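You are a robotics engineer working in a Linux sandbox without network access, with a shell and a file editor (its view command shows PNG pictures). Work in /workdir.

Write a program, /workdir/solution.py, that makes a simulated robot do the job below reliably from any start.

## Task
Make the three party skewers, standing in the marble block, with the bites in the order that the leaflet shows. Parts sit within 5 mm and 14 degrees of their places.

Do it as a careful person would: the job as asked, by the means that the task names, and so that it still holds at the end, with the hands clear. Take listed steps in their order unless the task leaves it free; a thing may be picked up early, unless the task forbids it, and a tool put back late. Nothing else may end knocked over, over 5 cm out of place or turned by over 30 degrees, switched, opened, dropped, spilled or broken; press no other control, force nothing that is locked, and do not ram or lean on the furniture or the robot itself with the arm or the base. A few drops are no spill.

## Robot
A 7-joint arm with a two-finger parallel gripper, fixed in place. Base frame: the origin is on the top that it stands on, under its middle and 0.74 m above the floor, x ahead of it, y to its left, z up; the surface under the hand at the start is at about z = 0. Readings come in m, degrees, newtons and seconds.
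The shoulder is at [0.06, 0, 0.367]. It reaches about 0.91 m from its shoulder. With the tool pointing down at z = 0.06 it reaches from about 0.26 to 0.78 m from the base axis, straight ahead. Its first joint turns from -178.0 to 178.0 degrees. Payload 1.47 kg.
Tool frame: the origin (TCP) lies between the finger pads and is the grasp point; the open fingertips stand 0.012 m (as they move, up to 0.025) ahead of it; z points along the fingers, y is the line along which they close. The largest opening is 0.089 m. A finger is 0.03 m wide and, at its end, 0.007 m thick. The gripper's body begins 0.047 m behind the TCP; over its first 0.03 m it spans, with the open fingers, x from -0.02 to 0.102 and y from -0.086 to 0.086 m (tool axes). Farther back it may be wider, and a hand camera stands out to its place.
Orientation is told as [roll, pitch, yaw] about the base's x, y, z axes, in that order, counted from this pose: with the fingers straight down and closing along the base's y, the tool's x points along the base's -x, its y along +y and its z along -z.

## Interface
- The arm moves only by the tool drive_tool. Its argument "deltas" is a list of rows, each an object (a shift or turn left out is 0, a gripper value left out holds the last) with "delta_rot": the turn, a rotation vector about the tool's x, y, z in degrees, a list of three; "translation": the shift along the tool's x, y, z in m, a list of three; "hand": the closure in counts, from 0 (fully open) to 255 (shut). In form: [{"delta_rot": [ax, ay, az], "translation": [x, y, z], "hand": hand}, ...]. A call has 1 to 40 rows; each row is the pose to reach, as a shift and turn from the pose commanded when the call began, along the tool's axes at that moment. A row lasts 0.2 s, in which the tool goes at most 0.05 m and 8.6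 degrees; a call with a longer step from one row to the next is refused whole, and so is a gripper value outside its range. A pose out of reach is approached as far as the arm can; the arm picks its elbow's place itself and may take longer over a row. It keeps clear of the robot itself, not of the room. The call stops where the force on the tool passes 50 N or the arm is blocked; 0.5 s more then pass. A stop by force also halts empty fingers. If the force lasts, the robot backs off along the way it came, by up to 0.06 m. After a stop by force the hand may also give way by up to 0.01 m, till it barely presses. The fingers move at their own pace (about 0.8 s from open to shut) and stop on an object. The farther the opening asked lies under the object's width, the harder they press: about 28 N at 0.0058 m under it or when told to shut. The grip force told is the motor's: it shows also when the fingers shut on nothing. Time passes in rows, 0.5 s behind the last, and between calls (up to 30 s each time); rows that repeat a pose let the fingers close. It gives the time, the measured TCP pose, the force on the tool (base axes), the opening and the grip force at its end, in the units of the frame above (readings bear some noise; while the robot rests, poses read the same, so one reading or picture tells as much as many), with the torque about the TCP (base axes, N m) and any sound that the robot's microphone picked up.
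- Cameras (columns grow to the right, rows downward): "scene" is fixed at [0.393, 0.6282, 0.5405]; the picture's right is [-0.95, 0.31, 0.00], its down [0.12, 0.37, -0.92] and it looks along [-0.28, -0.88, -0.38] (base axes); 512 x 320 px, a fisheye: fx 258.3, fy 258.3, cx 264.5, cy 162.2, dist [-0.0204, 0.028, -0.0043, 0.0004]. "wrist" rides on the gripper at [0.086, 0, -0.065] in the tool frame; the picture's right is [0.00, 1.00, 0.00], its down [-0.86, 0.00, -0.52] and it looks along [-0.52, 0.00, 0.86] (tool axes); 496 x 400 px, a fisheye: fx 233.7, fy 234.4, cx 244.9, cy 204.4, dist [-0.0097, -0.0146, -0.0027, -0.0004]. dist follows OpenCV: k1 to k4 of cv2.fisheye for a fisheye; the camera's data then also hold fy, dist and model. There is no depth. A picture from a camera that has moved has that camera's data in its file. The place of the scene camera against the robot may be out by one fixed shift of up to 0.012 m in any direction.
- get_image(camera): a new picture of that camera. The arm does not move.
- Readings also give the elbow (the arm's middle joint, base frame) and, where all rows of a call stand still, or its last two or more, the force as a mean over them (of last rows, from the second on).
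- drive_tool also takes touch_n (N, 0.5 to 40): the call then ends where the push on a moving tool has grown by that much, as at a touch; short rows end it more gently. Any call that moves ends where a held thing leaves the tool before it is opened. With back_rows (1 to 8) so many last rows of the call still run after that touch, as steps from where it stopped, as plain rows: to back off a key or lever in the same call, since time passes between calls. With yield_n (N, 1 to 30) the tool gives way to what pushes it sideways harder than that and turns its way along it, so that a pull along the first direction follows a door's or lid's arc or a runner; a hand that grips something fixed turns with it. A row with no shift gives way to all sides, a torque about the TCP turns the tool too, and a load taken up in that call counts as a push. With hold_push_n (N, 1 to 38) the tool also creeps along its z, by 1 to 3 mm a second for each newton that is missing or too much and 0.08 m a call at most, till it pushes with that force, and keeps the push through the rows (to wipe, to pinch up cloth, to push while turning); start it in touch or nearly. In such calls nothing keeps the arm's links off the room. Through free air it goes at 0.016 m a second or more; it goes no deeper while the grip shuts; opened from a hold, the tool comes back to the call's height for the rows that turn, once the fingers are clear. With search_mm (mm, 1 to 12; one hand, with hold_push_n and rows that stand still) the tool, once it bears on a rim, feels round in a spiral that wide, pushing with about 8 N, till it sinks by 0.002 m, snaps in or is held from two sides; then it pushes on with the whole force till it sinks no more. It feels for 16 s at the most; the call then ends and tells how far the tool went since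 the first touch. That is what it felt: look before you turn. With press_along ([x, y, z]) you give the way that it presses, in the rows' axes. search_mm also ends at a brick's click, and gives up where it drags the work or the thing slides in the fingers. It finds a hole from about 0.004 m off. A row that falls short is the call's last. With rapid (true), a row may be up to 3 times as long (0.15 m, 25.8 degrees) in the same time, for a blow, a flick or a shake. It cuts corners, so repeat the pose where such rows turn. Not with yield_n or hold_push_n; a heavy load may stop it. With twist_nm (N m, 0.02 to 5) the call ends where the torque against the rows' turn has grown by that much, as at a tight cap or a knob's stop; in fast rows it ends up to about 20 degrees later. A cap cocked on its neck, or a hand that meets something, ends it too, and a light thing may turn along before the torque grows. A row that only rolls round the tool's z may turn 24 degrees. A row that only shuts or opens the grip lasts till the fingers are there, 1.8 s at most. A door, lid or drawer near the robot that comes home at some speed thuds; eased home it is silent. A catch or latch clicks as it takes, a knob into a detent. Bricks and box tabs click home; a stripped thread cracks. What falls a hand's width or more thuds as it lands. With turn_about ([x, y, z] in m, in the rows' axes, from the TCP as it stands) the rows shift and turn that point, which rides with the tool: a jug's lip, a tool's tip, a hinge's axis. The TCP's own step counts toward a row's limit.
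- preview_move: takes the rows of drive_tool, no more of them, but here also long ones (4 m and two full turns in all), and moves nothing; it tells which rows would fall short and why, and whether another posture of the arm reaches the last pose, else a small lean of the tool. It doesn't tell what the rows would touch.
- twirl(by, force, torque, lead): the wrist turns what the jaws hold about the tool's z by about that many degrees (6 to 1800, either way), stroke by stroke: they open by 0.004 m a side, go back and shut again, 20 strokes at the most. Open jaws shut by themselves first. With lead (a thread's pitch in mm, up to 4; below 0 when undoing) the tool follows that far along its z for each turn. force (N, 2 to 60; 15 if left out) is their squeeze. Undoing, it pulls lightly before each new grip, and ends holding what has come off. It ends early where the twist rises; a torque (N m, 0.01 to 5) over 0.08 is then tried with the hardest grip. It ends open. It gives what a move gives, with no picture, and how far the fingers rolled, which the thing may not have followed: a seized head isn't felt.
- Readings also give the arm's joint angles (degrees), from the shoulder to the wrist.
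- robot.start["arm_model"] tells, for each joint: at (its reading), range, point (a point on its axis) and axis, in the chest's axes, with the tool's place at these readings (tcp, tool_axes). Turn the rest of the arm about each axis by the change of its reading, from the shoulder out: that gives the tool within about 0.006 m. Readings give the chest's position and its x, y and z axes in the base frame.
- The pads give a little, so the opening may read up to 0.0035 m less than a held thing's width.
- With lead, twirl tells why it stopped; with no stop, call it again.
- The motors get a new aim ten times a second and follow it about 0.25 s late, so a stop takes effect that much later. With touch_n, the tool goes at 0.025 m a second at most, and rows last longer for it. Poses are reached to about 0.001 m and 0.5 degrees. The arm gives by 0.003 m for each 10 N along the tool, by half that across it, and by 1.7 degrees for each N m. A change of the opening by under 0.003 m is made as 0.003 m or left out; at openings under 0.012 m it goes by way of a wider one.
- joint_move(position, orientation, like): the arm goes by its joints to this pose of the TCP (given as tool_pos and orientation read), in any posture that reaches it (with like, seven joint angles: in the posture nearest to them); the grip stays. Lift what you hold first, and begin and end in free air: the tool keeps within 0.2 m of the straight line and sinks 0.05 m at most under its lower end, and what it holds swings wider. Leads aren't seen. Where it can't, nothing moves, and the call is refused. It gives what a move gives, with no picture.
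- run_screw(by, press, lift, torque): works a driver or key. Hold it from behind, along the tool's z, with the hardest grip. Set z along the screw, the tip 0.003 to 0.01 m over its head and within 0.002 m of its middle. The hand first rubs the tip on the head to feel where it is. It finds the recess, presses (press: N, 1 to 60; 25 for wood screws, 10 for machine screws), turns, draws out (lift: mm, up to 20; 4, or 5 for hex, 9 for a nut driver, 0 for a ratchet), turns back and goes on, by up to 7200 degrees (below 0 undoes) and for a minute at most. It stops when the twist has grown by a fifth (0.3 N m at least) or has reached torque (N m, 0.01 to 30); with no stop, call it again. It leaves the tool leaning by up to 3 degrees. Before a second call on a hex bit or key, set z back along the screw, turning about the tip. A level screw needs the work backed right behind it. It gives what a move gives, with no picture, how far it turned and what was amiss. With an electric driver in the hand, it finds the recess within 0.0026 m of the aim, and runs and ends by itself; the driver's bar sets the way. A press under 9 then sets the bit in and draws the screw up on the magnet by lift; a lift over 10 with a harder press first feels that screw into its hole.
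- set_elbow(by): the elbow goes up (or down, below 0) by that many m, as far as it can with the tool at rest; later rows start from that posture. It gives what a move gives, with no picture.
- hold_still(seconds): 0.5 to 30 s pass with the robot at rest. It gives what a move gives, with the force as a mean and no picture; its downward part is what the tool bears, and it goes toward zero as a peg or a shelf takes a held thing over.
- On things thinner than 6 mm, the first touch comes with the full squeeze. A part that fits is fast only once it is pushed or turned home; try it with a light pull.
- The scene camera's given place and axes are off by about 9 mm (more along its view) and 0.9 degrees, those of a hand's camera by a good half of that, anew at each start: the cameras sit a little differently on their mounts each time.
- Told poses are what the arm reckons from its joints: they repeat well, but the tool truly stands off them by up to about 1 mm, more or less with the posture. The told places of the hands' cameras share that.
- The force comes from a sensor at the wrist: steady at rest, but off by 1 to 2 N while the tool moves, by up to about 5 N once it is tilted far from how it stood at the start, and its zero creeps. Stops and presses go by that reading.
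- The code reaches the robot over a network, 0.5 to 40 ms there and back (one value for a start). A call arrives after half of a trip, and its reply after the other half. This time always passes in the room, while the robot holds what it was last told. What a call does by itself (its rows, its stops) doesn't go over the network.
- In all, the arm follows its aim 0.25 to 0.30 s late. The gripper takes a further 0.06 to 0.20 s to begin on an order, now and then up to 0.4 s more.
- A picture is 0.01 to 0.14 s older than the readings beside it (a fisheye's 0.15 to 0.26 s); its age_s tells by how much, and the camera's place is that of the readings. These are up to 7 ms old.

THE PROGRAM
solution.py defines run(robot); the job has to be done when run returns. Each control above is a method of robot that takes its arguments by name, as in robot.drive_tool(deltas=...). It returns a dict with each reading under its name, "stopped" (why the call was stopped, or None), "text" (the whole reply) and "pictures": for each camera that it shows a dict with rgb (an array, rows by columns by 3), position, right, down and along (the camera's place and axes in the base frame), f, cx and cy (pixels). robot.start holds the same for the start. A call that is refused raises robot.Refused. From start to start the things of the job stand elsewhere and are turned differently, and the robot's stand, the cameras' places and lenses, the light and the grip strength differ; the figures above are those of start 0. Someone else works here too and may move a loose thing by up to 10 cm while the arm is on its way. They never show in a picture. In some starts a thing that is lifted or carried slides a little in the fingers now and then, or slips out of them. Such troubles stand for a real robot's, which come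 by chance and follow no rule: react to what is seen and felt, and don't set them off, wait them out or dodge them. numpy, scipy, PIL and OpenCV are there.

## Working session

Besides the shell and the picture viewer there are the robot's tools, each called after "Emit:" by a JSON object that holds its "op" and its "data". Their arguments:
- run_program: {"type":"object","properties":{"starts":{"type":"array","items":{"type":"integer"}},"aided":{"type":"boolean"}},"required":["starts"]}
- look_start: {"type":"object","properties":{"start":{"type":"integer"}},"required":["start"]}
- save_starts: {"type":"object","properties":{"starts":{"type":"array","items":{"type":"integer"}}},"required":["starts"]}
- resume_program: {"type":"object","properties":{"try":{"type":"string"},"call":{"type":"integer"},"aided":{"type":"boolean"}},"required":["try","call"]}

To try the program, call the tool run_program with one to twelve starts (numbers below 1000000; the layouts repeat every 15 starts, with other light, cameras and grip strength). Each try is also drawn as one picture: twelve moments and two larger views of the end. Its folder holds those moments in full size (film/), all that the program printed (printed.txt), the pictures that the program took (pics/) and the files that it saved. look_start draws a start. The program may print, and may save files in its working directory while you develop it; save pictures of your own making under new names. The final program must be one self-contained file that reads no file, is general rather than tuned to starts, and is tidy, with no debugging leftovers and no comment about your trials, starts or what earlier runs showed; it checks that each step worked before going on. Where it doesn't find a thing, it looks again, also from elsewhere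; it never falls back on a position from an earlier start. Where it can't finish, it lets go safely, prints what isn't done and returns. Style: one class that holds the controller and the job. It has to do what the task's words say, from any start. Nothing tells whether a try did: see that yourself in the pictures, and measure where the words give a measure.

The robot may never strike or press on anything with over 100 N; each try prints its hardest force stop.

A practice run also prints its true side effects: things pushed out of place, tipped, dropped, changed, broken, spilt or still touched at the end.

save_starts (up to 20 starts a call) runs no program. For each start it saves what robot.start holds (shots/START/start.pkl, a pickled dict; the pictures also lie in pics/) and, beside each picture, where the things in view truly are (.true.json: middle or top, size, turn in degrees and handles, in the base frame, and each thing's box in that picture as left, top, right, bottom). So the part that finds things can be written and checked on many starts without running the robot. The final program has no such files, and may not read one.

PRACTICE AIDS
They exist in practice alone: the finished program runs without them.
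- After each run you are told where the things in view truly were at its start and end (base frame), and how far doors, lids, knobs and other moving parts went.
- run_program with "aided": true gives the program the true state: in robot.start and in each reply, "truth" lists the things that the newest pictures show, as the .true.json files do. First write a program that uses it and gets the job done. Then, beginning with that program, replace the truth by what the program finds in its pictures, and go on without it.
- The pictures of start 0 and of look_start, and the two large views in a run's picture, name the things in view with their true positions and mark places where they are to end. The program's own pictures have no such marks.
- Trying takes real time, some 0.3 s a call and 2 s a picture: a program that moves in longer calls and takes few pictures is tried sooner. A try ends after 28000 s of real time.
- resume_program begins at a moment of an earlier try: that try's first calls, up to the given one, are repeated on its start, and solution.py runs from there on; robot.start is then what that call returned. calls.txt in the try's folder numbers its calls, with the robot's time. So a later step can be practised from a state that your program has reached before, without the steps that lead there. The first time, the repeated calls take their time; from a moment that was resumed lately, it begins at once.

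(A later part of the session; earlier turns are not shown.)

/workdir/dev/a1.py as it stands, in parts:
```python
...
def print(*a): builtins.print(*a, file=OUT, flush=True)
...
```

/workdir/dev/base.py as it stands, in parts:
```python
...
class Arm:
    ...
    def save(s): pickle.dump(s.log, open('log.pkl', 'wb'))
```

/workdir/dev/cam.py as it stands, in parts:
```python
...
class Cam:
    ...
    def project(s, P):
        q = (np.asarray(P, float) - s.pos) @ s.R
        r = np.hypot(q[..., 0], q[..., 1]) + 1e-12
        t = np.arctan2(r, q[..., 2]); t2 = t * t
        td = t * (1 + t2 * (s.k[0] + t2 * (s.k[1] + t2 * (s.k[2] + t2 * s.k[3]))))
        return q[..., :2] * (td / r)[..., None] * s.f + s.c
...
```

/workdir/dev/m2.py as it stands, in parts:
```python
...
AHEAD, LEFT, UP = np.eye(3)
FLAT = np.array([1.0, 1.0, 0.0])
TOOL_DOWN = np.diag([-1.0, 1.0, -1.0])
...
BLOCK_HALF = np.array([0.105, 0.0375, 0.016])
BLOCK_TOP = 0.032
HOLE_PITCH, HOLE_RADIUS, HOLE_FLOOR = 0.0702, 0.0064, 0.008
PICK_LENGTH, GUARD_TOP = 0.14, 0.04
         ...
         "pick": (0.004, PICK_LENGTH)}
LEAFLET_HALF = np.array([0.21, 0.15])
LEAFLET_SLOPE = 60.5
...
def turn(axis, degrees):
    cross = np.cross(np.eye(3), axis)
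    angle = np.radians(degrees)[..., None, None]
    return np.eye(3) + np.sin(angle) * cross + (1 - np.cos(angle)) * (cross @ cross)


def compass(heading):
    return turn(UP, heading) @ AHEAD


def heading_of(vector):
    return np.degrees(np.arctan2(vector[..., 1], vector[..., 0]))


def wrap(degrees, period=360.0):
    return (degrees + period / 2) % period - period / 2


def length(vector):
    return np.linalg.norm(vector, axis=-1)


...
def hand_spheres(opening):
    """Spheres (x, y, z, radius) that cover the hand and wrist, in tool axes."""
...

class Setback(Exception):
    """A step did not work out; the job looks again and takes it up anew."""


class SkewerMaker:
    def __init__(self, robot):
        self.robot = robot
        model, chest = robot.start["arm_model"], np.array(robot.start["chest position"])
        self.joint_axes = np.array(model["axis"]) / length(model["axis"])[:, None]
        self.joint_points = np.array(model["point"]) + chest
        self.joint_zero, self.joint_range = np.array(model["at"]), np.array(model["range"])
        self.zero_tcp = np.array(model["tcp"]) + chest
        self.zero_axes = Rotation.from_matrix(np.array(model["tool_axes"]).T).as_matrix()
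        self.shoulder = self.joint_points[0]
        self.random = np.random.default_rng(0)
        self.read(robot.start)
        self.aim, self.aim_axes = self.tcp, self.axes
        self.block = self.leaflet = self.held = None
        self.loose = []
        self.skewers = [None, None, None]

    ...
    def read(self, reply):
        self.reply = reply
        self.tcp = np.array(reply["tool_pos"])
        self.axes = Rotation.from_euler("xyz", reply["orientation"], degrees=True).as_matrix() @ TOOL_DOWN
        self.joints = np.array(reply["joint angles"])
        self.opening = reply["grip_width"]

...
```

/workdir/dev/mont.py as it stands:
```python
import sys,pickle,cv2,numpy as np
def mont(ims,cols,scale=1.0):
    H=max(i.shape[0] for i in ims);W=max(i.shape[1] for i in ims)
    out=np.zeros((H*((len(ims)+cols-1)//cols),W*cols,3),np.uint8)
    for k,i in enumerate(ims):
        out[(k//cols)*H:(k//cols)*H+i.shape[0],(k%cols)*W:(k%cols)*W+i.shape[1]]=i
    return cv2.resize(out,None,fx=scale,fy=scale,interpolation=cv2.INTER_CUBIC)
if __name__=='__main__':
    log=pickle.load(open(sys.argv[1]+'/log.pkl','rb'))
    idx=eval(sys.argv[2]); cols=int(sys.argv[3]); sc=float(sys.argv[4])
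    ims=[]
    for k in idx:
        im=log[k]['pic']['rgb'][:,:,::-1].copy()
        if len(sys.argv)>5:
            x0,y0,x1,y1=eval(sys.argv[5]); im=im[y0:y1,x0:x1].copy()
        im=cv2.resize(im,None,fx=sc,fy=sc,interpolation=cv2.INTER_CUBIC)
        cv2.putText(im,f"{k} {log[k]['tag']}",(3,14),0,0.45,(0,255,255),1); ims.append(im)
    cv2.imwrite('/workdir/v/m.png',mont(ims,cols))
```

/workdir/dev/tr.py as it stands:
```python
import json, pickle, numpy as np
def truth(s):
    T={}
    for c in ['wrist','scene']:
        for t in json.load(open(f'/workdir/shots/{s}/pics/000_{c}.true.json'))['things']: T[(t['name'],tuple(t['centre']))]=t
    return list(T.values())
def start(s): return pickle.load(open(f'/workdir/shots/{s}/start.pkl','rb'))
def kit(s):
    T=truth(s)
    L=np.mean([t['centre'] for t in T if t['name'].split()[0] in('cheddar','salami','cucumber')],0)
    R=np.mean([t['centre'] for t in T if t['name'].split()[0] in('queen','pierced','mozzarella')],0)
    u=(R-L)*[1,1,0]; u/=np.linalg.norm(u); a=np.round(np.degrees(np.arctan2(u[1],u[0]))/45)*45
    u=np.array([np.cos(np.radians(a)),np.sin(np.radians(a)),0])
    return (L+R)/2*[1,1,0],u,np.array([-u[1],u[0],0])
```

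```bash
cd /workdir && python3 - <<'E'
import re,glob,collections
D=collections.defaultdict(list)
for f in sorted(glob.glob('runs/017_start*/out.txt')):
    for l in open(f):
        m=re.match(r'\s+GRIP (\w+) ([\d.]+) \(([\d.]+), ([\d.]+), ([\d.]+)\) ([\d.]+) ([\d.]+)',l)
        if m and m[1]!='pick': D[m[1]].append((float(m[3]),float(m[4])*1000,float(m[5]),float(m[6])*1000,float(m[7])))
import numpy as np
for k,v in D.items():
    v=np.array(v); print(k,len(v),'t',v[:,0].max(),'w',v[:,3].min(),v[:,3].max(),'odd',[tuple(r) for r in v if abs(r[1]-r[3])>0.4 or abs(r[2]-r[4])>2])
E
grep -B3 -A3 -h 'SLID' runs/017_start108/out.txt | cut -c1-200; grep -B6 -A1 refused runs/017_start110/out.txt | cut -c1-200; tail -5 runs/017_start110/calls.txt | cut -c1-400; python3 - <<'E'
import sys; sys.path.insert(0,'/workdir/dev')
import pickle,cv2,numpy as np
from cam import Cam
from mont import mont
from tr import kit
ims=[]
for s in (105,106,107,108,109,110):
    log=pickle.load(open(f'/workdir/runs/017_start{s}/log.pkl','rb'))
    ims+= [log[0]['pic']['rgb'][:,:,::-1], [l for l in log if l['tag']=='leaflet'][0]['pic']['rgb'][:,:,::-1]]
cv2.imwrite('/workdir/v/m.png',mont(ims,4,0.9))
E
```

```text
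cucumber 22 t 1.7 w 30.700000000000003 31.7 odd []
salami 21 t 1.7 w 28.7 30.099999999999998 odd []
cheddar 20 t 2.1 w 22.700000000000003 22.9 odd []
mozzarella 20 t 1.8 w 24.8 26.1 odd []
tomato 20 t 2.5 w 25.1 26.5 odd []
olive 20 t 1.7 w 18.9 20.1 odd []
   grip t 160.1 true-believed world [-0.1  0.2  0.2] tool [ 0.2  0.1 -0. ] tilt 0 yaw -145.0 w 0.0228 7.7 z 0.014
   lift t 162.1 true-believed world [0.1 0.5 0.1] tool [0.3 0.4 0.1] tilt 0 yaw -145.0 w 0.0228 8.1 z 0.066
   over t 164.3 true-believed world [-0.1  1.  -6.3] tool [-2.5  0.6  5.9] tilt 3 yaw -142.0 w 0.0228 10.5 z 0.177
   SLID
   pick [ 0.6  0.2 78. ] 0
   in t 167.9 true-believed world [ 0.1 -0.2  0.1] tool [-0.1 -0.  -0.2] tilt 3 yaw -142.0 w 0.0228 9.8 z 0.128
   down t 171.6 true-believed world [-0.1 -0.9 -0.2] tool [-0.7 -0.6 -0.1] tilt 3 yaw -142.0 w 0.0228 9.7 z 0.058
cheddar 2 [0.305 0.113 0.014] tilt 30 cost 5.8 J [   4.   14.    2.  148.   31.   44. -161.]
   J err [-2.1  0.2  2.1 -0.1 -0.9 -0.2  0.9] pos err [ 0.1 -0.2 -0.1]
   J [   2.   24.    9.  149.   38.   33. -165.] pos err [-0.1  0.4 -0.2]
   GRIP cheddar 0.0205 (2.1, 0.0228, 7.1) 0.0228 7.6
   grip t 171.6 true-believed world [-1.2  0.6  0.3] tool [ 1.2 -0.3  0.4] tilt 0 yaw -41.0 w 0.0228 7.6 z 0.014
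   lift t 173.3 true-believed world [-0.7  1.1 -0. ] tool [1.1 0.4 0.7] tilt 0 yaw -41.0 w 0.0228 7.6 z 0.066
  SETBACK a move was refused: it found no way there; nothing moved
   [{'name': 'cheddar cube', 'centre': [0.2, 0.093, 0.014], 'size': [0.023, 0.023, 0.02], 'yaw': -41.0, 'tilt': 0, 'foot_top_z': [0.004, 0.024]}, {'name': 'cheddar cube', 'centre': [0.328, 0.094, 0.18
158 173.3 s drive_tool
159 173.3 s get_image
160 174.1 s get_image
161 176.0 s drive_tool
162 176.0 s get_image
```

View /workdir/v/m.png

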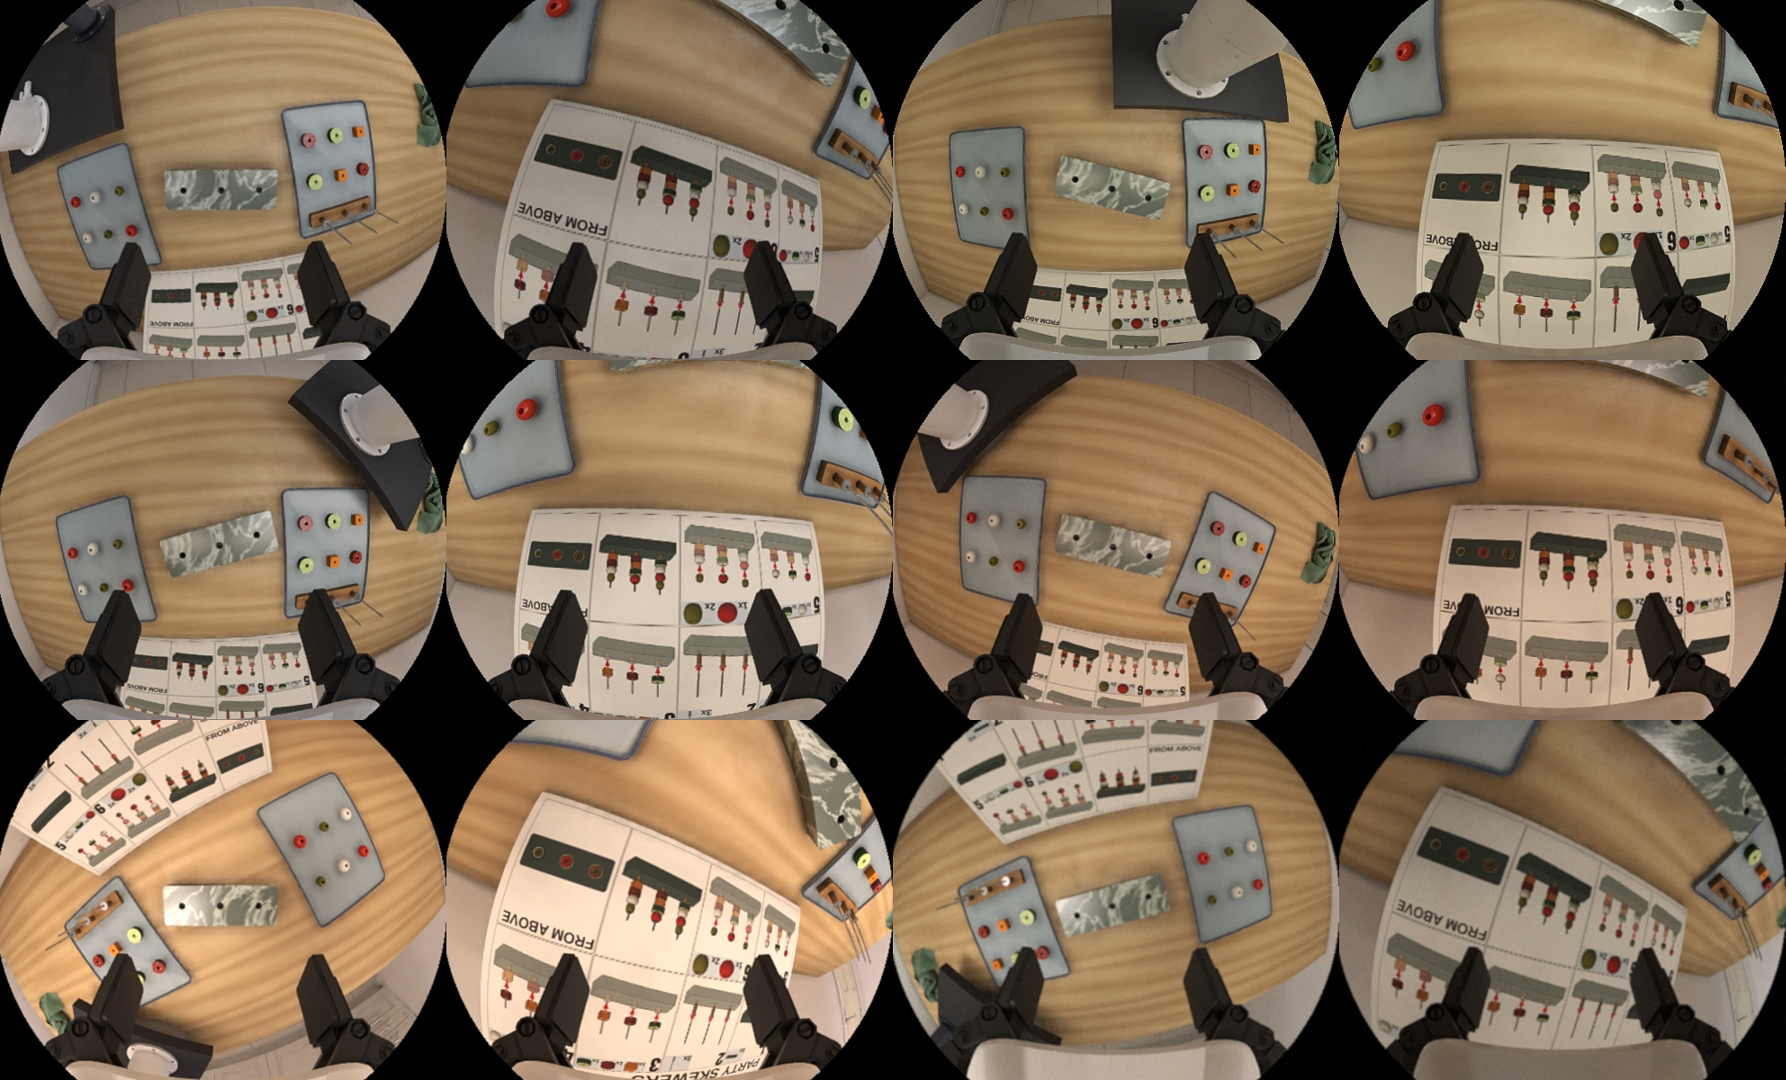

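```bash
cd /workdir && mkdir -p data && cat > dev/pack.py <<'E'
import pickle,glob,os,numpy as np,sys
for f in sorted(glob.glob('/workdir/runs/01[1237]_start*/log.pkl')):
    name=f.split('/')[-2]; out=f'/workdir/data/{name}'
    if os.path.exists(out+'.pkl'): continue
    log=pickle.load(open(f,'rb'))
    np.save(out+'.npy',np.stack([l['pic'].pop('rgb') for l in log])); pickle.dump(log,open(out+'.pkl','wb'))
E
python3 dev/pack.py; cat > dev/ds.py <<'E'
import pickle,glob,numpy as np
NAMES={'cheddar cube':'cheddar','salami chunk':'salami','cucumber chunk':'cucumber','pierced tomato':'tomato','mozzarella pearl':'mozzarella','queen olive':'olive','party pick':'pick'}
RUNS=[f.split('/')[-1][:-4] for f in sorted(glob.glob('/workdir/data/0*.pkl'))]
def load(name):
    log=pickle.load(open(f'/workdir/data/{name}.pkl','rb')); a=np.load(f'/workdir/data/{name}.npy',mmap_mode='r')
    for l,im in zip(log,a): l['pic']['rgb']=im
    return log
def block_truth(l):
    b=[t for t in l['truth'] if t['name']=='marble block']
    return b[0] if b else None
E
python3 - <<'E'
import sys; sys.path.insert(0,'/workdir/dev')
from ds import *; from cam import *
np.set_printoptions(precision=2,suppress=True,linewidth=200)
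def lc(c): c=np.log(np.asarray(c,float)+4); return np.array([c[0]-c[1],c[1]-c[2],c[1]])
for r in RUNS:
    log=load(r); l=log[0]; c=Cam(l['pic']); im=np.array(c.rgb)
    def S(P):
        uv=np.round(c.project(P)).astype(int); uv=np.clip(uv,0,[495,399]); return np.median(im[uv[...,1],uv[...,0]].reshape(-1,3),0)
    b=block_truth(l); o=np.array(b['centre']); a=np.radians(b['yaw']); u=np.array([np.cos(a),np.sin(a),0]); v=np.array([-u[1],u[0],0])
    g=np.linspace(-1,1,15)
    blk=S(o+[0,0,.016]+g[:,None,None]*u*.1+g[None,:,None]*v*.033)
    T=[t for t in l['truth'] if t['name'] in NAMES and t['name']!='party pick']
    an=np.linspace(0,6.28,16); tray=S(np.array([t['centre'] for t in T])[:,None]*[1,1,0]+np.c_[np.cos(an),np.sin(an),0*an]*.03+[0,0,.004])
    wood=np.median(im[60:240,120:376].reshape(-1,3),0); hand=np.median(im[380:398,200:300].reshape(-1,3),0)
    hands=np.array([lc(np.median(np.array(x['pic']['rgb'][380:398,200:300]).reshape(-1,3),0)) for x in log[::5]])
    print(r[4:].ljust(9),'hand',lc(hand),'sd',hands.std(0),'wood',lc(wood)-lc(hand),'tray',lc(tray)-lc(hand),'blk',lc(blk)-lc(hand),'wood-tray',lc(wood)-lc(tray))
E
```

```text
start10   hand [0.07 0.07 5.08] sd [0.03 0.05 0.21] wood [ 0.13  0.28 -0.26] tray [-0.06  0.01 -0.22] blk [-0.01  0.09 -0.19] wood-tray [ 0.18  0.27 -0.04]
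start19   hand [0.11 0.13 5.19] sd [0.04 0.05 0.23] wood [ 0.05  0.14 -0.24] tray [-0.11 -0.06 -0.27] blk [-0.04  0.02 -0.25] wood-tray [0.16 0.19 0.02]
start2    hand [0.04 0.01 5.04] sd [0.03 0.04 0.14] wood [ 0.14  0.28 -0.17] tray [-0.04  0.02 -0.09] blk [-0.02  0.08 -0.1 ] wood-tray [ 0.18  0.26 -0.08]
start31   hand [ 0.   -0.01  4.93] sd [0.03 0.05 0.21] wood [ 0.13  0.27 -0.25] tray [-0.04 -0.   -0.2 ] blk [ 0.    0.09 -0.17] wood-tray [ 0.17  0.27 -0.05]
start33   hand [0.38 0.3  4.8 ] sd [0.03 0.04 0.13] wood [0.01 0.13 0.15] tray [-0.12 -0.1   0.14] blk [-0.08  0.    0.08] wood-tray [0.13 0.23 0.01]
start6    hand [0.07 0.16 5.02] sd [0.07 0.1  0.54] wood [0.02 0.1  0.12] tray [-0.08 -0.08  0.1 ] blk [-0.07 -0.    0.11] wood-tray [0.1  0.18 0.02]
start8    hand [0.03 0.02 5.13] sd [0.03 0.04 0.2 ] wood [ 0.1   0.23 -0.23] tray [-0.02 -0.02 -0.21] blk [ 0.02  0.11 -0.22] wood-tray [ 0.12  0.25 -0.02]
start31   hand [-0.   -0.01  4.93] sd [0.04 0.04 0.25] wood [ 0.13  0.26 -0.25] tray [-0.05 -0.03 -0.19] blk [-0.01  0.08 -0.16] wood-tray [ 0.18  0.29 -0.06]
start105  hand [0.07 0.07 5.17] sd [0.08 0.14 0.53] wood [ 0.05  0.18 -0.25] tray [-0.09 -0.06 -0.26] blk [-0.05  0.   -0.38] wood-tray [0.15 0.25 0.01]
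start106  hand [0.06 0.13 4.78] sd [0.04 0.05 0.15] wood [0.09 0.17 0.04] tray [-0.08 -0.02  0.14] blk [-0.05  0.01  0.1 ] wood-tray [ 0.17  0.2  -0.1 ]
start107  hand [0.06 0.14 4.77] sd [0.08 0.13 0.36] wood [0.11 0.15 0.1 ] tray [-0.06 -0.09  0.23] blk [-0.03 -0.04  0.21] wood-tray [ 0.17  0.24 -0.12]
start108  hand [0.15 0.14 4.88] sd [0.04 0.04 0.1 ] wood [ 0.07  0.19 -0.05] tray [-0.1  -0.07  0.02] blk [-0.07  0.   -0.02] wood-tray [ 0.17  0.25 -0.07]
start109  hand [0.15 0.13 4.98] sd [0.07 0.11 0.46] wood [0.04 0.12 0.1 ] tray [-0.09 -0.06  0.08] blk [-0.08  0.    0.19] wood-tray [0.13 0.18 0.02]
start110  hand [0.09 0.08 5.16] sd [0.03 0.04 0.2 ] wood [ 0.04  0.15 -0.24] tray [-0.1  -0.04 -0.24] blk [-0.07  0.03 -0.2 ] wood-tray [0.14 0.2  0.  ]
start111  hand [0.18 0.14 5.15] sd [0.03 0.04 0.17] wood [ 0.05  0.19 -0.25] tray [-0.08 -0.03 -0.27] blk [-0.04  0.05 -0.34] wood-tray [0.12 0.21 0.02]
start112  hand [0.16 0.16 4.77] sd [0.02 0.03 0.09] wood [-0.02  0.08  0.07] tray [-0.13 -0.11  0.08] blk [-0.11 -0.03  0.02] wood-tray [ 0.11  0.19 -0.01]
start114  hand [0.03 0.02 5.26] sd [0.04 0.05 0.19] wood [ 0.14  0.28 -0.23] tray [-0.05  0.03 -0.14] blk [-0.01  0.1  -0.19] wood-tray [ 0.19  0.25 -0.09]
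start116  hand [0.14 0.1  5.12] sd [0.03 0.04 0.12] wood [ 0.02  0.16 -0.16] tray [-0.08 -0.04 -0.18] blk [-0.09  0.03 -0.16] wood-tray [0.1  0.2  0.03]
start118  hand [0.14 0.17 4.87] sd [0.09 0.15 0.44] wood [ 0.07  0.19 -0.02] tray [-0.07 -0.04 -0.04] blk [-0.08 -0.    0.02] wood-tray [0.14 0.23 0.02]
start119  hand [0.11 0.09 5.15] sd [0.04 0.06 0.17] wood [ 0.04  0.17 -0.19] tray [-0.08 -0.04 -0.18] blk [-0.07  0.05 -0.2 ] wood-tray [ 0.12  0.21 -0.01]
```

```bash
cd /workdir && cat > dev/col1.py <<'E'
import sys; sys.path.insert(0,'/workdir/dev')
from ds import *; from cam import *
np.set_printoptions(precision=2,suppress=True,linewidth=200)
def lc(c): c=np.log(np.asarray(c,float)+4); return np.stack([c[...,0]-c[...,1],c[...,1]-c[...,2],c[...,1]],-1)
SIZES = {"cheddar": (0.023, 0.020), "salami": (0.030, 0.016), "cucumber": (0.033, 0.016),"tomato": (0.028, 0.023), "mozzarella": (0.028, 0.022), "olive": (0.021, 0.021)}
rows=[]
for r in RUNS:
    log=load(r); l=log[0]; im=np.array(l['pic']['rgb'])
    f=lc(cv2.blur(im,(5,5))[20:260:2,80:416:2].reshape(-1,3)); f=f[f[:,2]>3.8]; m=np.median(f[f[:,1]>np.median(f[:,1])-0.08],0)
    for _ in range(5): m=f[np.linalg.norm((f-m)[:,:2],axis=1)<0.1].mean(0)
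    for i,l in enumerate(log):
        if l['tag'] not in('over','tray','pre','at','done','cal'): continue
        c=Cam(l['pic']); im=np.array(c.rgb)
        def S(P):
            uv=np.round(c.project(P)).astype(int); uv=np.clip(uv,0,[495,399]); return np.median(lc(im[uv[...,1],uv[...,0]].reshape(-1,3)),0)
        an=np.linspace(0,6.28,24); ring=np.c_[np.cos(an),np.sin(an),0*an]
        for t in l['truth']:
            k=NAMES.get(t['name'])
            if k in SIZES and t['centre'][2]<0.02:
                o=np.array(t['centre']); uv=c.project(o); d=o-c.pos
                if not(70<uv[0]<420 and 25<uv[1]<225) or np.linalg.norm(d)>0.45: continue
                w,h=SIZES[k]; top=o+[0,0,h/2 if k in('cheddar','salami','cucumber') else h*.3]
                a=S(top+ring*w*0.33); bg=S(o*[1,1,0]+[0,0,.004]+ring*.034)
                rows.append((RUNS.index(r),list(SIZES).index(k),*(a-m),*(bg-m),np.degrees(np.arccos(-d[2]/np.linalg.norm(d)))))
    print(r,m,end='; ')
rows=np.array(rows); np.save('/workdir/data/col.npy',rows)
W=1400;H=700;img=np.full((H,W,3),255,np.uint8)
cols=[(0,140,255),(120,0,160),(0,200,0),(0,0,255),(200,200,0),(0,90,90)]
for r in rows:
    k=int(r[1])
    cv2.circle(img,(int(150+r[2]*300),int(400-r[3]*300)),1,cols[k],-1); cv2.circle(img,(int(150+r[5]*300),int(400-r[6]*300)),1,(0,0,0),-1)
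    cv2.circle(img,(int(850+r[2]*300),int(200-(r[4]-r[7])*250)),1,cols[k],-1)
for x in np.arange(-.5,1.8,.5):
    for x0 in(150,850): cv2.line(img,(int(x0+x*300),0),(int(x0+x*300),H),(200,200,200))
for y in np.arange(-1,1.3,.5): cv2.line(img,(0,int(400-y*300)),(690,int(400-y*300)),(200,200,200))
for y in np.arange(-2,.6,.5): cv2.line(img,(700,int(200-y*250)),(W,int(200-y*250)),(200,200,200))
cv2.imwrite('/workdir/v/m.png',img)
print()
for k,n in enumerate(SIZES): x=rows[rows[:,1]==k]; print(n,len(x),np.percentile(x[:,2:5]-x[:,5:8]*[0,0,1],[2,50,98],axis=0).T.round(2).tolist())
print('tray',np.percentile(rows[:,5:8],[2,50,98],axis=0).T.round(2).tolist())
E
python3 dev/col1.py
```

```text
011_start10 [0.23 0.38 4.78]; 012_start19 [0.23 0.39 4.9 ]; 012_start2 [0.21 0.32 4.83]; 012_start31 [0.18 0.3  4.63]; 012_start33 [0.47 0.51 4.92]; 012_start6 [0.2  0.39 5.09]; 012_start8 [0.19 0.32 4.91]; 013_start31 [0.18 0.3  4.63]; 017_start105 [0.18 0.29 4.9 ]; 017_start106 [0.2  0.37 4.77]; 017_start107 [0.2  0.32 4.83]; 017_start108 [0.26 0.37 4.79]; 017_start109 [0.27 0.37 5.05]; 017_start110 [0.21 0.33 4.89]; 017_start111 [0.16 0.17 4.91]; 017_start112 [0.27 0.35 4.77]; 017_start114 [0.2  0.32 4.98]; 017_start116 [0.27 0.36 4.89]; 017_start118 [0.25 0.4  4.82]; 017_start119 [0.25 0.36 4.88]; 
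cheddar 403 [[-0.1, 0.32, 0.52], [-0.23, 0.5, 0.81], [-0.61, -0.21, -0.07]]
salami 464 [[-0.11, 0.56, 0.93], [-0.31, -0.16, 0.15], [-1.33, -0.86, -0.08]]
cucumber 553 [[-0.29, -0.24, -0.07], [-0.26, 0.07, 0.35], [-0.31, 0.19, 0.31]]
tomato 254 [[-0.23, 0.79, 1.15], [-0.32, -0.09, 0.11], [-1.38, -0.89, 0.04]]
mozzarella 159 [[-0.22, -0.14, 0.02], [-0.3, -0.22, 0.03], [-0.16, 0.1, 0.29]]
olive 457 [[-0.23, -0.11, 0.05], [-0.31, 0.22, 0.68], [-0.9, -0.44, 0.02]]
tray [[-0.26, -0.23, -0.05], [-0.34, -0.31, -0.06], [-0.3, 0.08, 0.39]]
```

View /workdir/v/m.png

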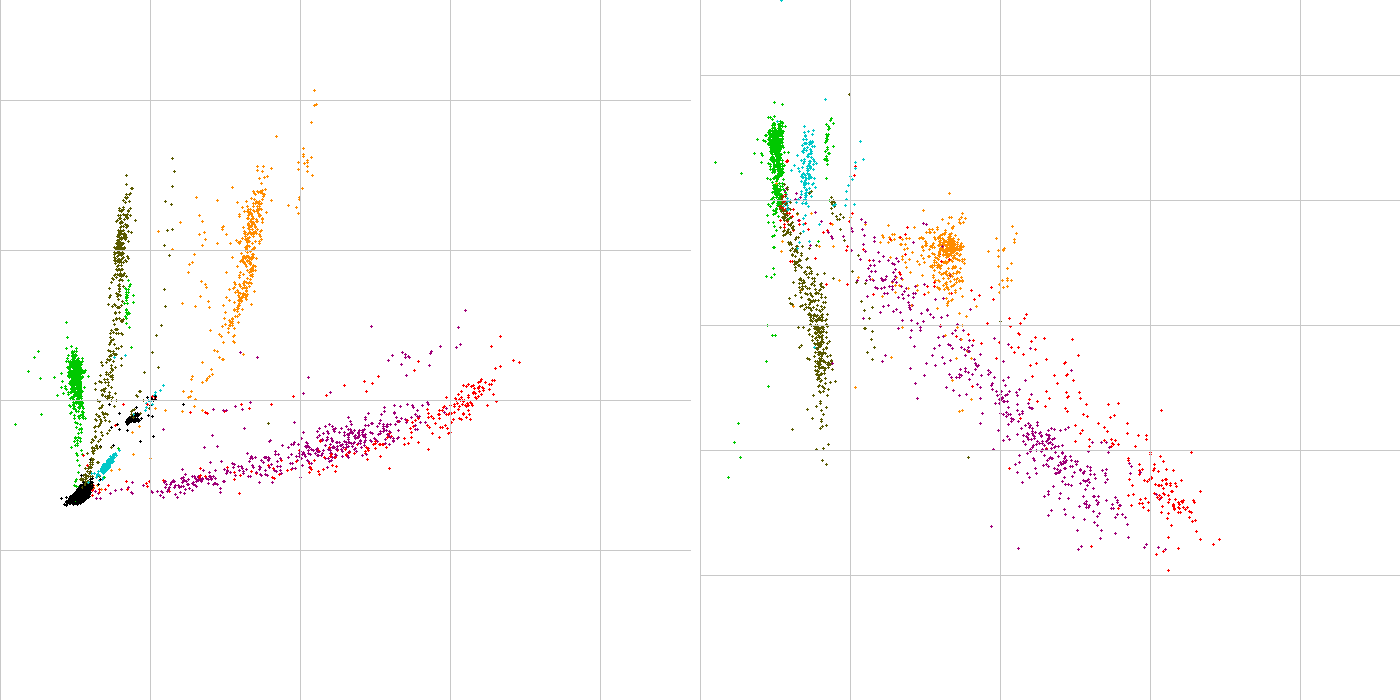

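```bash
cd /workdir && python3 - <<'E'
import sys; sys.path.insert(0,'/workdir/dev')
from ds import *; from cam import *; from mont import mont
ims={}
for r in ['017_start105','017_start106','017_start107','017_start108','012_start8','017_start111']:
    for l in load(r):
        if l['tag']=='grip' and l['kind']!='pick':
            key=(l['kind'],l['tilt']>0)
            if key not in ims: ims[key]=cv2.resize(np.array(l['pic']['rgb'][215:325,190:300,::-1]),None,fx=2.7,fy=2.7,interpolation=cv2.INTER_CUBIC)
A=[ims.get((k,s),np.zeros((297,297,3),np.uint8)) for s in (True,False) for k in ('cheddar','salami','cucumber','tomato','mozzarella','olive')]
log=load('017_start106')
P=[]
for i,(x,y) in [(10,(190,130)),(11,(190,160)),(11,(190,230)),(13,(190,140)),(14,(190,140)),(15,(190,140))]:
    P.append(cv2.resize(np.array(log[i]['pic']['rgb'][y:y+110,x:x+110,::-1]),None,fx=2.7,fy=2.7,interpolation=cv2.INTER_CUBIC))
print([l['tag'] for l in log[8:18]])
cv2.imwrite('/workdir/v/m.png',mont(A+P,6))
E
```

```text
['pre', 'at', 'grip', 'lift', 'over', 'near', 'down', 'done', 'pre', 'at']
```

View /workdir/v/m.png

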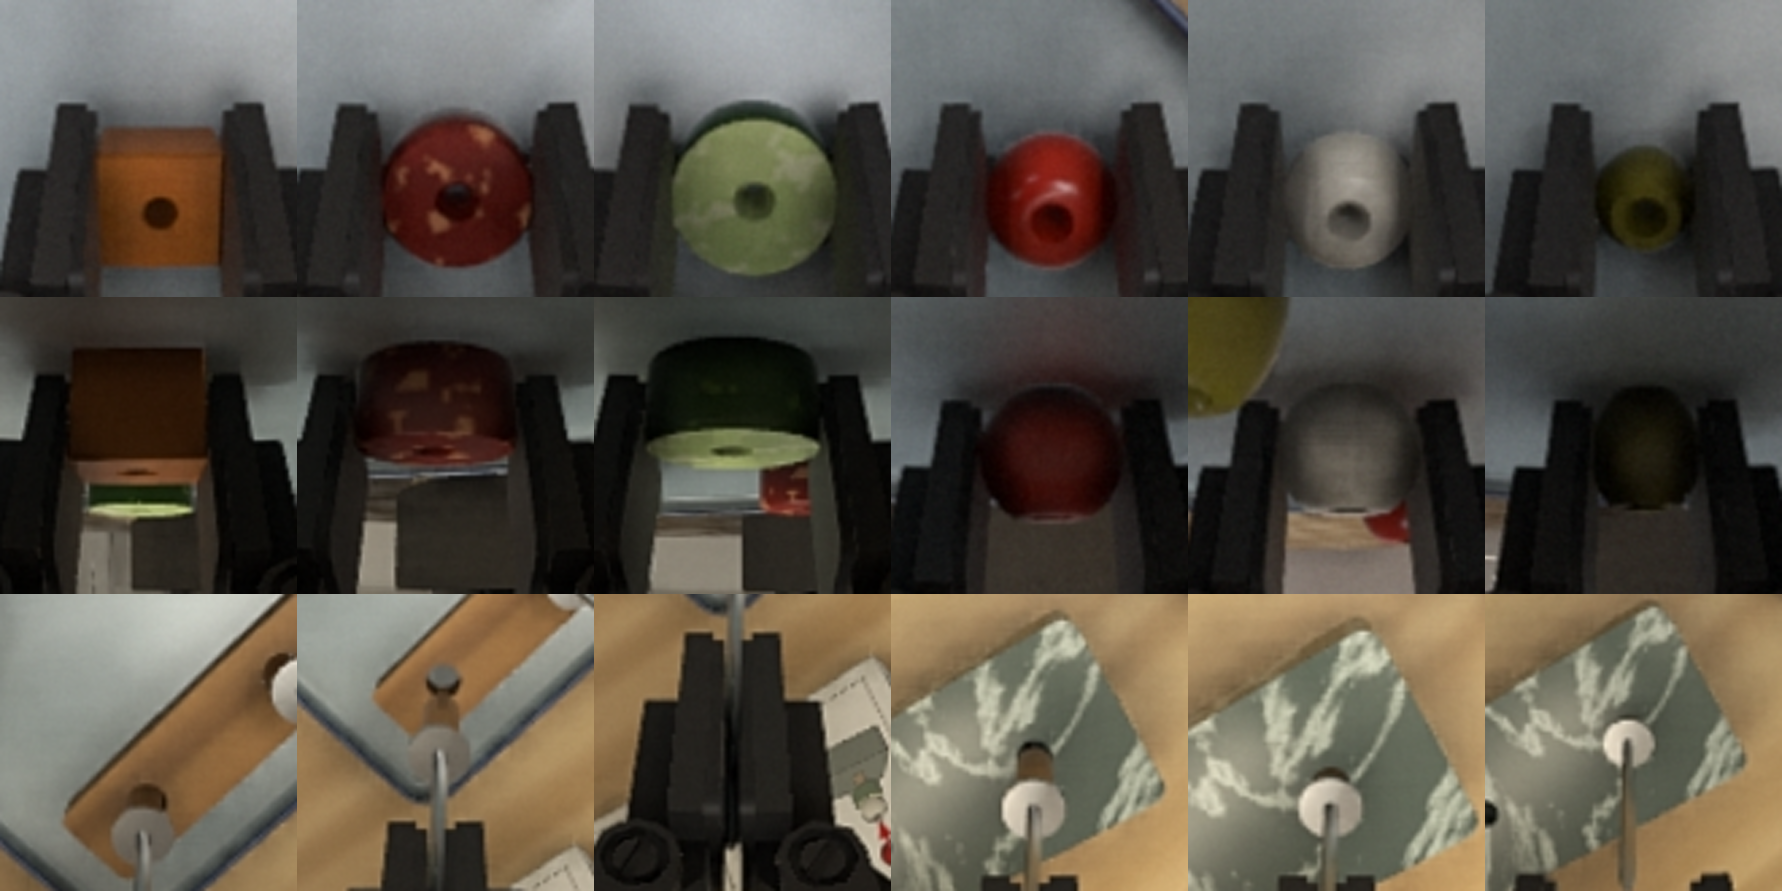

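```bash
cd /workdir && python3 - <<'E'
s=open('dev/m2.py').read()
i=s.index('class Setback')
open('dev/p0.py','w').write(s[:i])
open('dev/p2.py','w').write(s[i:])
E
cat > dev/p1.py <<'E'
# Pictures

def project(view, points):
    local = (points - view.eye) @ view.axes
    radius = length(local[..., :2]) + 1e-9
    angle = np.arctan2(radius, local[..., 2])
    bent = angle * np.polyval(view.lens, np.minimum(angle, 1.3) ** 2)
    return local[..., :2] * (bent / radius)[..., None] * view.focus + view.middle


def make_view(picture, mount, hand):
    """A picture with its camera's place, put right by `mount`, and a mask of what the spheres of `hand` leave free."""
    told = Rotation.from_matrix(np.array([picture["right"], picture["down"], picture["along"]]).T)
    view = Record(eye=picture["position"] + told.apply(mount[:3]), axes=(told * Rotation.from_rotvec(mount[3:])).as_matrix(),
                  focus=np.array([picture["f"], picture["fy"]]), middle=np.array([picture["cx"], picture["cy"]]),
                  lens=[*picture["dist"][::-1], 1], rgb=np.float32(picture["rgb"]))
    height, width = view.rgb.shape[:2]
    view.free = np.zeros((height, width), np.float32)
    cv2.circle(view.free, (width // 2, height // 2), width // 2 - 10, 1, -1)
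    for pixel, sphere in zip(project(view, hand[:, :3]), hand):
        cv2.circle(view.free, np.int32(pixel).tolist(), int(2 + view.focus[0] * sphere[3] / length(sphere[:3] - view.eye)), 0, -1)
    grey = view.rgb.mean(2, keepdims=True)
    vivid = cv2.GaussianBlur(2 * view.rgb - grey, (0, 0), 0.6)
    view.slopes = [cv2.Scharr(vivid, -1, dx, 1 - dx) / 32 for dx in (1, 0)]
    return view


def sample(image, pixels):
    flat = np.float32(pixels).reshape(-1, pixels.shape[-2], 2)
    return cv2.remap(image, flat, None, cv2.INTER_LINEAR).reshape(pixels.shape[:-1] + image.shape[2:])


def tint(rgb):
    """Redness, yellowness and brightness on scales that the light only shifts."""
    red, green, blue = np.moveaxis(np.log(rgb + 4), -1, 0)
    return np.stack([red - green, green - blue, green], -1)


def patch(centre, axes, half, step):
    """A grid of points on the plane of the first two axes."""
    across, along = (np.arange(-round(h / step), round(h / step) + 1) * step for h in half)
    return centre + across[None, :, None] * axes[:, 0] + along[:, None, None] * axes[:, 1]


def circle(radius, height=0.0, count=24):
    return compass(np.arange(count) * 360 / count) * radius + UP * height


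def shape(kind):
    """The convex parts of a thing as points, and its sharp rims with the way each faces, in its own axes."""
    corners = np.array([[1, 1, 0], [-1, 1, 0], [-1, -1, 0], [1, -1, 0]])
    if kind == "block":
        top = corners * BLOCK_HALF + UP * BLOCK_TOP
        holes = [(circle(HOLE_RADIUS, BLOCK_TOP) + AHEAD * HOLE_PITCH * slot, UP) for slot in (-1, 0, 1)]
        return [np.vstack([top, top * FLAT])], [(top, UP)] + holes
    if kind == "pick":
        guard = GUARD_TOP - PICK_LENGTH / 2
        parts = [(0.002, guard, 0.06), (0.009, guard - 0.002, guard), (0.006, -0.056, guard)]
        return [np.vstack([circle(radius, low), circle(radius, high)]) for radius, low, high in parts], []
    radius, half = np.array(SIZES[kind]) / 2
    if kind in ROUND:
        levels = np.sin(np.linspace(-1.1, 1.1, 9))
        rings = [circle(radius * np.sqrt(1 - level ** 2), half * level / levels[-1]) for level in levels]
    else:
        rings = [(corners * radius if kind == "cheddar" else circle(radius)) + UP * z for z in (-half, half)]
    bore = BORES[kind] / 2
    rims = [(circle(bore, half), UP), (circle(bore, -half), -UP)] + ([] if kind in ROUND else [(rings[0], -UP), (rings[1], UP)])
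    return [np.vstack(rings)], rims


def outline(view, thing):
    """Points along the edges that a thing shows, and the pixel and the way across the edge at each."""
    parts, rims = shape(thing.kind)
    loops = []
    for part in parts:
        points = thing.centre + part @ thing.frame.T
        local = (points - view.eye) @ view.axes
        loops.append(points[cv2.convexHull(np.float32(local[:, :2] / np.maximum(local[:, 2:], 0.01)), returnPoints=False)[:, 0]])
    for rim, facing in rims:
        points = thing.centre + rim @ thing.frame.T
        sight = view.eye - points.mean(0)
        if sight @ thing.frame @ facing > 0.15 * length(sight):
            loops.append(points)
    points, ahead = [], []
    for loop in loops:
        loop = np.vstack([loop, loop[:1]])
        run = np.r_[0, np.cumsum(length(np.diff(project(view, loop), axis=0)))]
        stations = np.linspace(0, run[-1], int(np.clip(run[-1] / 2, 12, 90)), endpoint=False)
        for found, shift in ((points, 0), (ahead, 0.2)):
            found.append(np.stack([np.interp(stations + shift, run, column) for column in loop.T], 1))
    points = np.vstack(points)
    pixels = project(view, points)
    across = (project(view, np.vstack(ahead)) - pixels) @ [[0, 1], [-1, 0]]
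    shown = sample(view.free, pixels) > 0.5
    return points[shown], pixels[shown], (across / (length(across)[:, None] + 1e-9))[shown]


def edge_table(view, pixels, across, reach):
    """How clear an edge lies at each quarter pixel across an outline."""
    places = pixels[:, None] + across[:, None] * np.arange(-4 * reach, 4 * reach + 1)[:, None] / 4
    right, down = (sample(slope, places) for slope in view.slopes)
    cos, sin = across.T[:, :, None, None]
    strength = length(right * cos + down * sin)
    crest = (strength >= np.roll(strength, 1, 1)) & (strength > np.roll(strength, -1, 1))
    strength = np.maximum(strength - 1.5 * length(down * cos - right * sin), 0)
    strength /= sample(view.rgb, pixels).mean(1, keepdims=True) + 40
    return np.float32(crest * strength ** 2 / (strength ** 2 + 0.05 ** 2))


def fit(views, thing, leeway, pull=0.01):
    """The thing, shifted and turned within the rows of `leeway` to where its edges match the pictures best."""
    random, leeway = np.random.default_rng(0), np.array(leeway)
    best, found = np.zeros(len(leeway)), Record(**vars(thing))
    found.support = 0.0
    for spread, blur in ((1, 0.9), (0.25, 0.6)):
        tables, effects = [], []
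        for view in views:
            points, pixels, across = outline(view, found)
            if len(points) > 10:
                moved = points + 0.01 * (leeway[:, None, :3] + np.cross(leeway[:, None, 3:], points - found.centre))
                effects.append(400 * ((project(view, moved) - pixels) * across).sum(2))
                tables.append((view, pixels, across))
        if not tables:
            break
        effect = np.hstack(effects)
        reach = int(min(spread * np.abs(effect).sum(0).max() / 4, 40)) + 3
        crests = np.vstack([edge_table(*table, reach) for table in tables])
        table = np.max([np.roll(crests, k, 1) * np.exp(-0.5 * (k / 4 / blur) ** 2) for k in range(-8, 9)], 0)
        start = best
        for narrowing in (1, 0.3, 0.1):
            tries = np.clip(best + spread * narrowing * random.uniform(-1, 1, (1500, len(best))), -1, 1)
            columns = np.clip(np.rint((tries - start) @ effect).astype(int) + 4 * reach, 0, 8 * reach)
            support = table[np.arange(len(table)), columns].mean(1)
            winner = np.argmax(support - pull * (tries ** 2).sum(1))
            best, found.support = tries[winner], support[winner]
        found.centre = thing.centre + best @ leeway[:, :3]
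        found.frame = Rotation.from_rotvec(best @ leeway[:, 3:]).as_matrix() @ thing.frame
    return found


def on_table(reach, swing=0.0, rise=0.0):
    """Leeway for a thing that may have been shifted over the table and turned on it."""
    rows = np.diag([reach, reach, rise, 0, 0, np.radians(swing)])
    return rows[rows.any(1)]


def find_block(view, around, reach):
    """The marble block: an oblong that is paler in colour than the table along both its sides."""
    step, guesses = 0.003, []
    grid = patch(around * FLAT + UP * BLOCK_TOP, np.eye(3), (reach + 0.11,) * 2, step)
    pixels = project(view, grid)
    free, colour = sample(view.free, pixels), tint(sample(view.rgb, pixels))
    warmth = colour[..., :2].sum(2)
    veins = np.minimum(np.abs(colour[..., 2] - cv2.blur(colour[..., 2], (5, 5))), 0.1)
    offsets = patch(np.zeros(3), np.eye(3), (0.13, 0.13), step)
    for heading in range(0, 180, 5):
        along, across, _ = np.moveaxis(offsets @ turn(UP, heading), -1, 0)
        means = []
        for image, region in ((warmth, (np.abs(along) < 0.1) & (np.abs(across) < 0.034)),
                              (warmth, (np.abs(along) < 0.09) & (np.abs(across - 0.06) < 0.018)),
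                              (warmth, (np.abs(along) < 0.09) & (np.abs(across + 0.06) < 0.018)),
                              (veins, (np.abs(along) < 0.1) & (np.abs(across) < 0.034))):
            seen = cv2.filter2D(free, -1, np.float32(region / region.sum()), borderType=cv2.BORDER_CONSTANT)
            total = cv2.filter2D(free * image, -1, np.float32(region / region.sum()), borderType=cv2.BORDER_CONSTANT)
            means.append(np.where(seen > 0.5, total / (seen + 1e-6), np.nan))
        score = np.nan_to_num(np.minimum(means[1], means[2]) - means[0] + 2 * means[3], nan=-1)
        guesses.append((score.max(), heading, grid.reshape(-1, 3)[score.argmax()] * FLAT))
    score, heading, centre = max(guesses, key=lambda guess: guess[0])
    block = Record(kind="block", centre=centre, frame=turn(UP, heading))
    block = fit([view], fit([view], block, on_table(0.02, 7)), on_table(0.006, 3, 0.01))
    block.score = score
    return block


E
python3 - <<'E'
s=open('/workdir/dev/p0.py').read()
s=s.replace('LEAFLET_HALF =','ROUND = ("tomato", "mozzarella", "olive")\nBORES = {"cheddar": 0.0065, "salami": 0.0075, "cucumber": 0.0075, "tomato": 0.008, "mozzarella": 0.008, "olive": 0.008}\nLEAFLET_HALF =')
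open('/workdir/dev/p0.py','w').write(s)
E
cat > dev/vv.py <<'E'
import sys; sys.path.insert(0,'/workdir/dev')
exec(open('/workdir/dev/p0.py').read()+open('/workdir/dev/p1.py').read())
from ds import *
from mont import mont
import time
np.set_printoptions(precision=2,suppress=True,linewidth=200)
def pose(l):
    r=l['last']; return np.array(r['tool_pos']),Rotation.from_euler('xyz',r['orientation'],degrees=True).as_matrix()@TOOL_DOWN
def V(l,mount=np.zeros(6)):
    p,R=pose(l); h=hand_spheres(l['last']['grip_width']); h=h[h[:,0]<0.04]; h[:,:3]=p+h[:,:3]@R.T
    pic=dict(l['pic']); pic['position']=np.array(pic['position']); return make_view(pic,mount,h)
def draw(v,things,scale=1.0,crop=None,mask=False):
    im=np.uint8(v.rgb[:,:,::-1]).copy()
    if mask: im[v.free<.5]=im[v.free<.5]//2+np.uint8([100,0,100])
    o=np.zeros(2)
    if crop is not None:
        o=np.clip(np.int32(project(v,things[0].centre))-crop//2,0,[496-crop,400-crop]); im=im[o[1]:o[1]+crop,o[0]:o[0]+crop]
    im=cv2.resize(im,None,fx=scale,fy=scale,interpolation=cv2.INTER_CUBIC)
    for t,c in zip(things,[(0,255,0)]+[(255,0,255)]*30):
        for p in outline(v,t)[1]: cv2.circle(im,np.int32((p-o+.5)*scale).tolist(),1 if scale>2 else 0,c,-1)
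    return im
def label(im,s): cv2.putText(im,s,(2,12),0,0.42,(0,255,255),1); return im
def show(ims,cols): cv2.imwrite('/workdir/v/m.png',mont(ims,cols))
E
cat > dev/t_block.py <<'E'
from vv import *
from tr import start, truth
ims=[];t0=time.time()
for s in range(55):
    st=start(s); l=dict(pic=st['pictures']['wrist'],last=st); v=V(l); b=find_block(v,v.eye+v.axes[:,2]*0.3,0.4)
    t=[t for t in truth(s%15) if t['name']=='marble block'][0]; e=(b.centre-np.array(t['centre'])*FLAT)*1000
    print(s,round(b.score,2),round(b.support,2),e.round(0),round(wrap(heading_of(b.frame[:,0])-t['yaw'],180),1),end=' | ' if s%3<2 else '\n')
    if length(e)>20 or s<2: ims.append(label(draw(v,[b],0.9,mask=True),str(s)))
print(time.time()-t0); show(ims[:12],4)
E
cd dev && python3 t_block.py
```

```text
0 0.46 0.59 [-6. -1.  2.] 0.4 | 1 0.49 0.61 [-1.  2. -2.] 0.7 | 2 0.51 0.61 [  6.   2. -10.] 0.0
3 0.55 0.7 [-2.  0.  4.] 1.1 | 4 0.55 0.64 [-3.  6.  4.] 0.5 | 5 0.52 0.61 [ 3. -2. -9.] 0.9
6 0.51 0.62 [-4. -4.  1.] 0.5 | 7 0.49 0.36 [-16.  18.   5.] -0.2 | 8 0.56 0.63 [-6. -4. -1.] 0.5
9 0.55 0.63 [-2. -2. -1.] -0.3 | 10 0.5 0.51 [11. -9. -8.] 0.6 | 11 0.56 0.6 [-2. -1.  3.] 0.8
12 0.52 0.37 [ 4. 63. -0.] 2.0 | 13 0.52 0.58 [-2. -8. -0.] 0.2 | 14 0.48 0.65 [-2. -3. -5.] -0.3
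15 0.46 0.65 [-3. -0. -6.] 0.5 | 16 0.35 0.19 [-19. 194.  -2.] -68.8 | 17 0.5 0.5 [-4.  2. -7.] 0.2
18 0.49 0.72 [-3. -3.  1.] 0.8 | 19 0.53 0.57 [-5. -1. -2.] -0.2 | 20 0.56 0.56 [  3. -10.  10.] 0.3
21 0.54 0.46 [ -0.  -0. -10.] 0.1 | 22 0.57 0.58 [-3.  2. -6.] -0.8 | 23 0.54 0.61 [-1.  2.  9.] 0.0
24 0.58 0.64 [-4. -9. -2.] -0.8 | 25 0.48 0.59 [ -1.   2. -10.] -0.3 | 26 0.56 0.58 [ 0. -5. -4.] 0.8
27 0.54 0.46 [-12. -12.  10.] -0.1 | 28 0.52 0.55 [-6.  5. -3.] -0.4 | 29 0.55 0.57 [-5. -7. -8.] -0.3
30 0.49 0.67 [-2. -7.  0.] 0.3 | 31 0.55 0.59 [-3. -1. -1.] 0.1 | 32 0.55 0.64 [ 5.  2. -4.] -0.2
33 0.51 0.66 [-5.  4.  0.] 0.4 | 34 0.58 0.4 [  3.  19. -10.] 0.1 | 35 0.47 0.43 [-26.  14.   0.] 0.7
36 0.5 0.49 [ 17. -11.  -6.] 1.3 | 37 0.48 0.63 [  4.   1. -10.] -0.4 | 38 0.53 0.6 [-5.  0.  3.] 0.1
39 0.55 0.59 [ -1.   2. -10.] -0.1 | 40 0.52 0.55 [-1.  3. -2.] 0.5 | 41 0.51 0.64 [13. -0. -2.] 0.7
42 0.49 0.61 [-0. -3.  9.] 0.2 | 43 0.48 0.63 [  0.   1. -10.] 0.4 | 44 0.57 0.6 [-2. -1.  6.] -0.1
45 0.48 0.64 [3. 5. 7.] -1.2 | 46 0.28 0.21 [259.  82.  -2.] 13.6 | 47 0.55 0.66 [ 4. -4. -3.] -0.3
48 0.53 0.67 [ 2. -1.  3.] 0.1 | 49 0.53 0.58 [ -4.   3. -10.] -0.0 | 50 0.52 0.49 [-13.  -5.   7.] -0.0
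51 0.52 0.61 [-3.  2.  1.] 0.3 | 52 0.49 0.64 [-3. -4. -3.] -0.2 | 53 0.49 0.5 [-8. -3.  6.] 0.3
54 0.53 0.55 [-5. -7.  9.] -0.8 | 65.64191937446594
```

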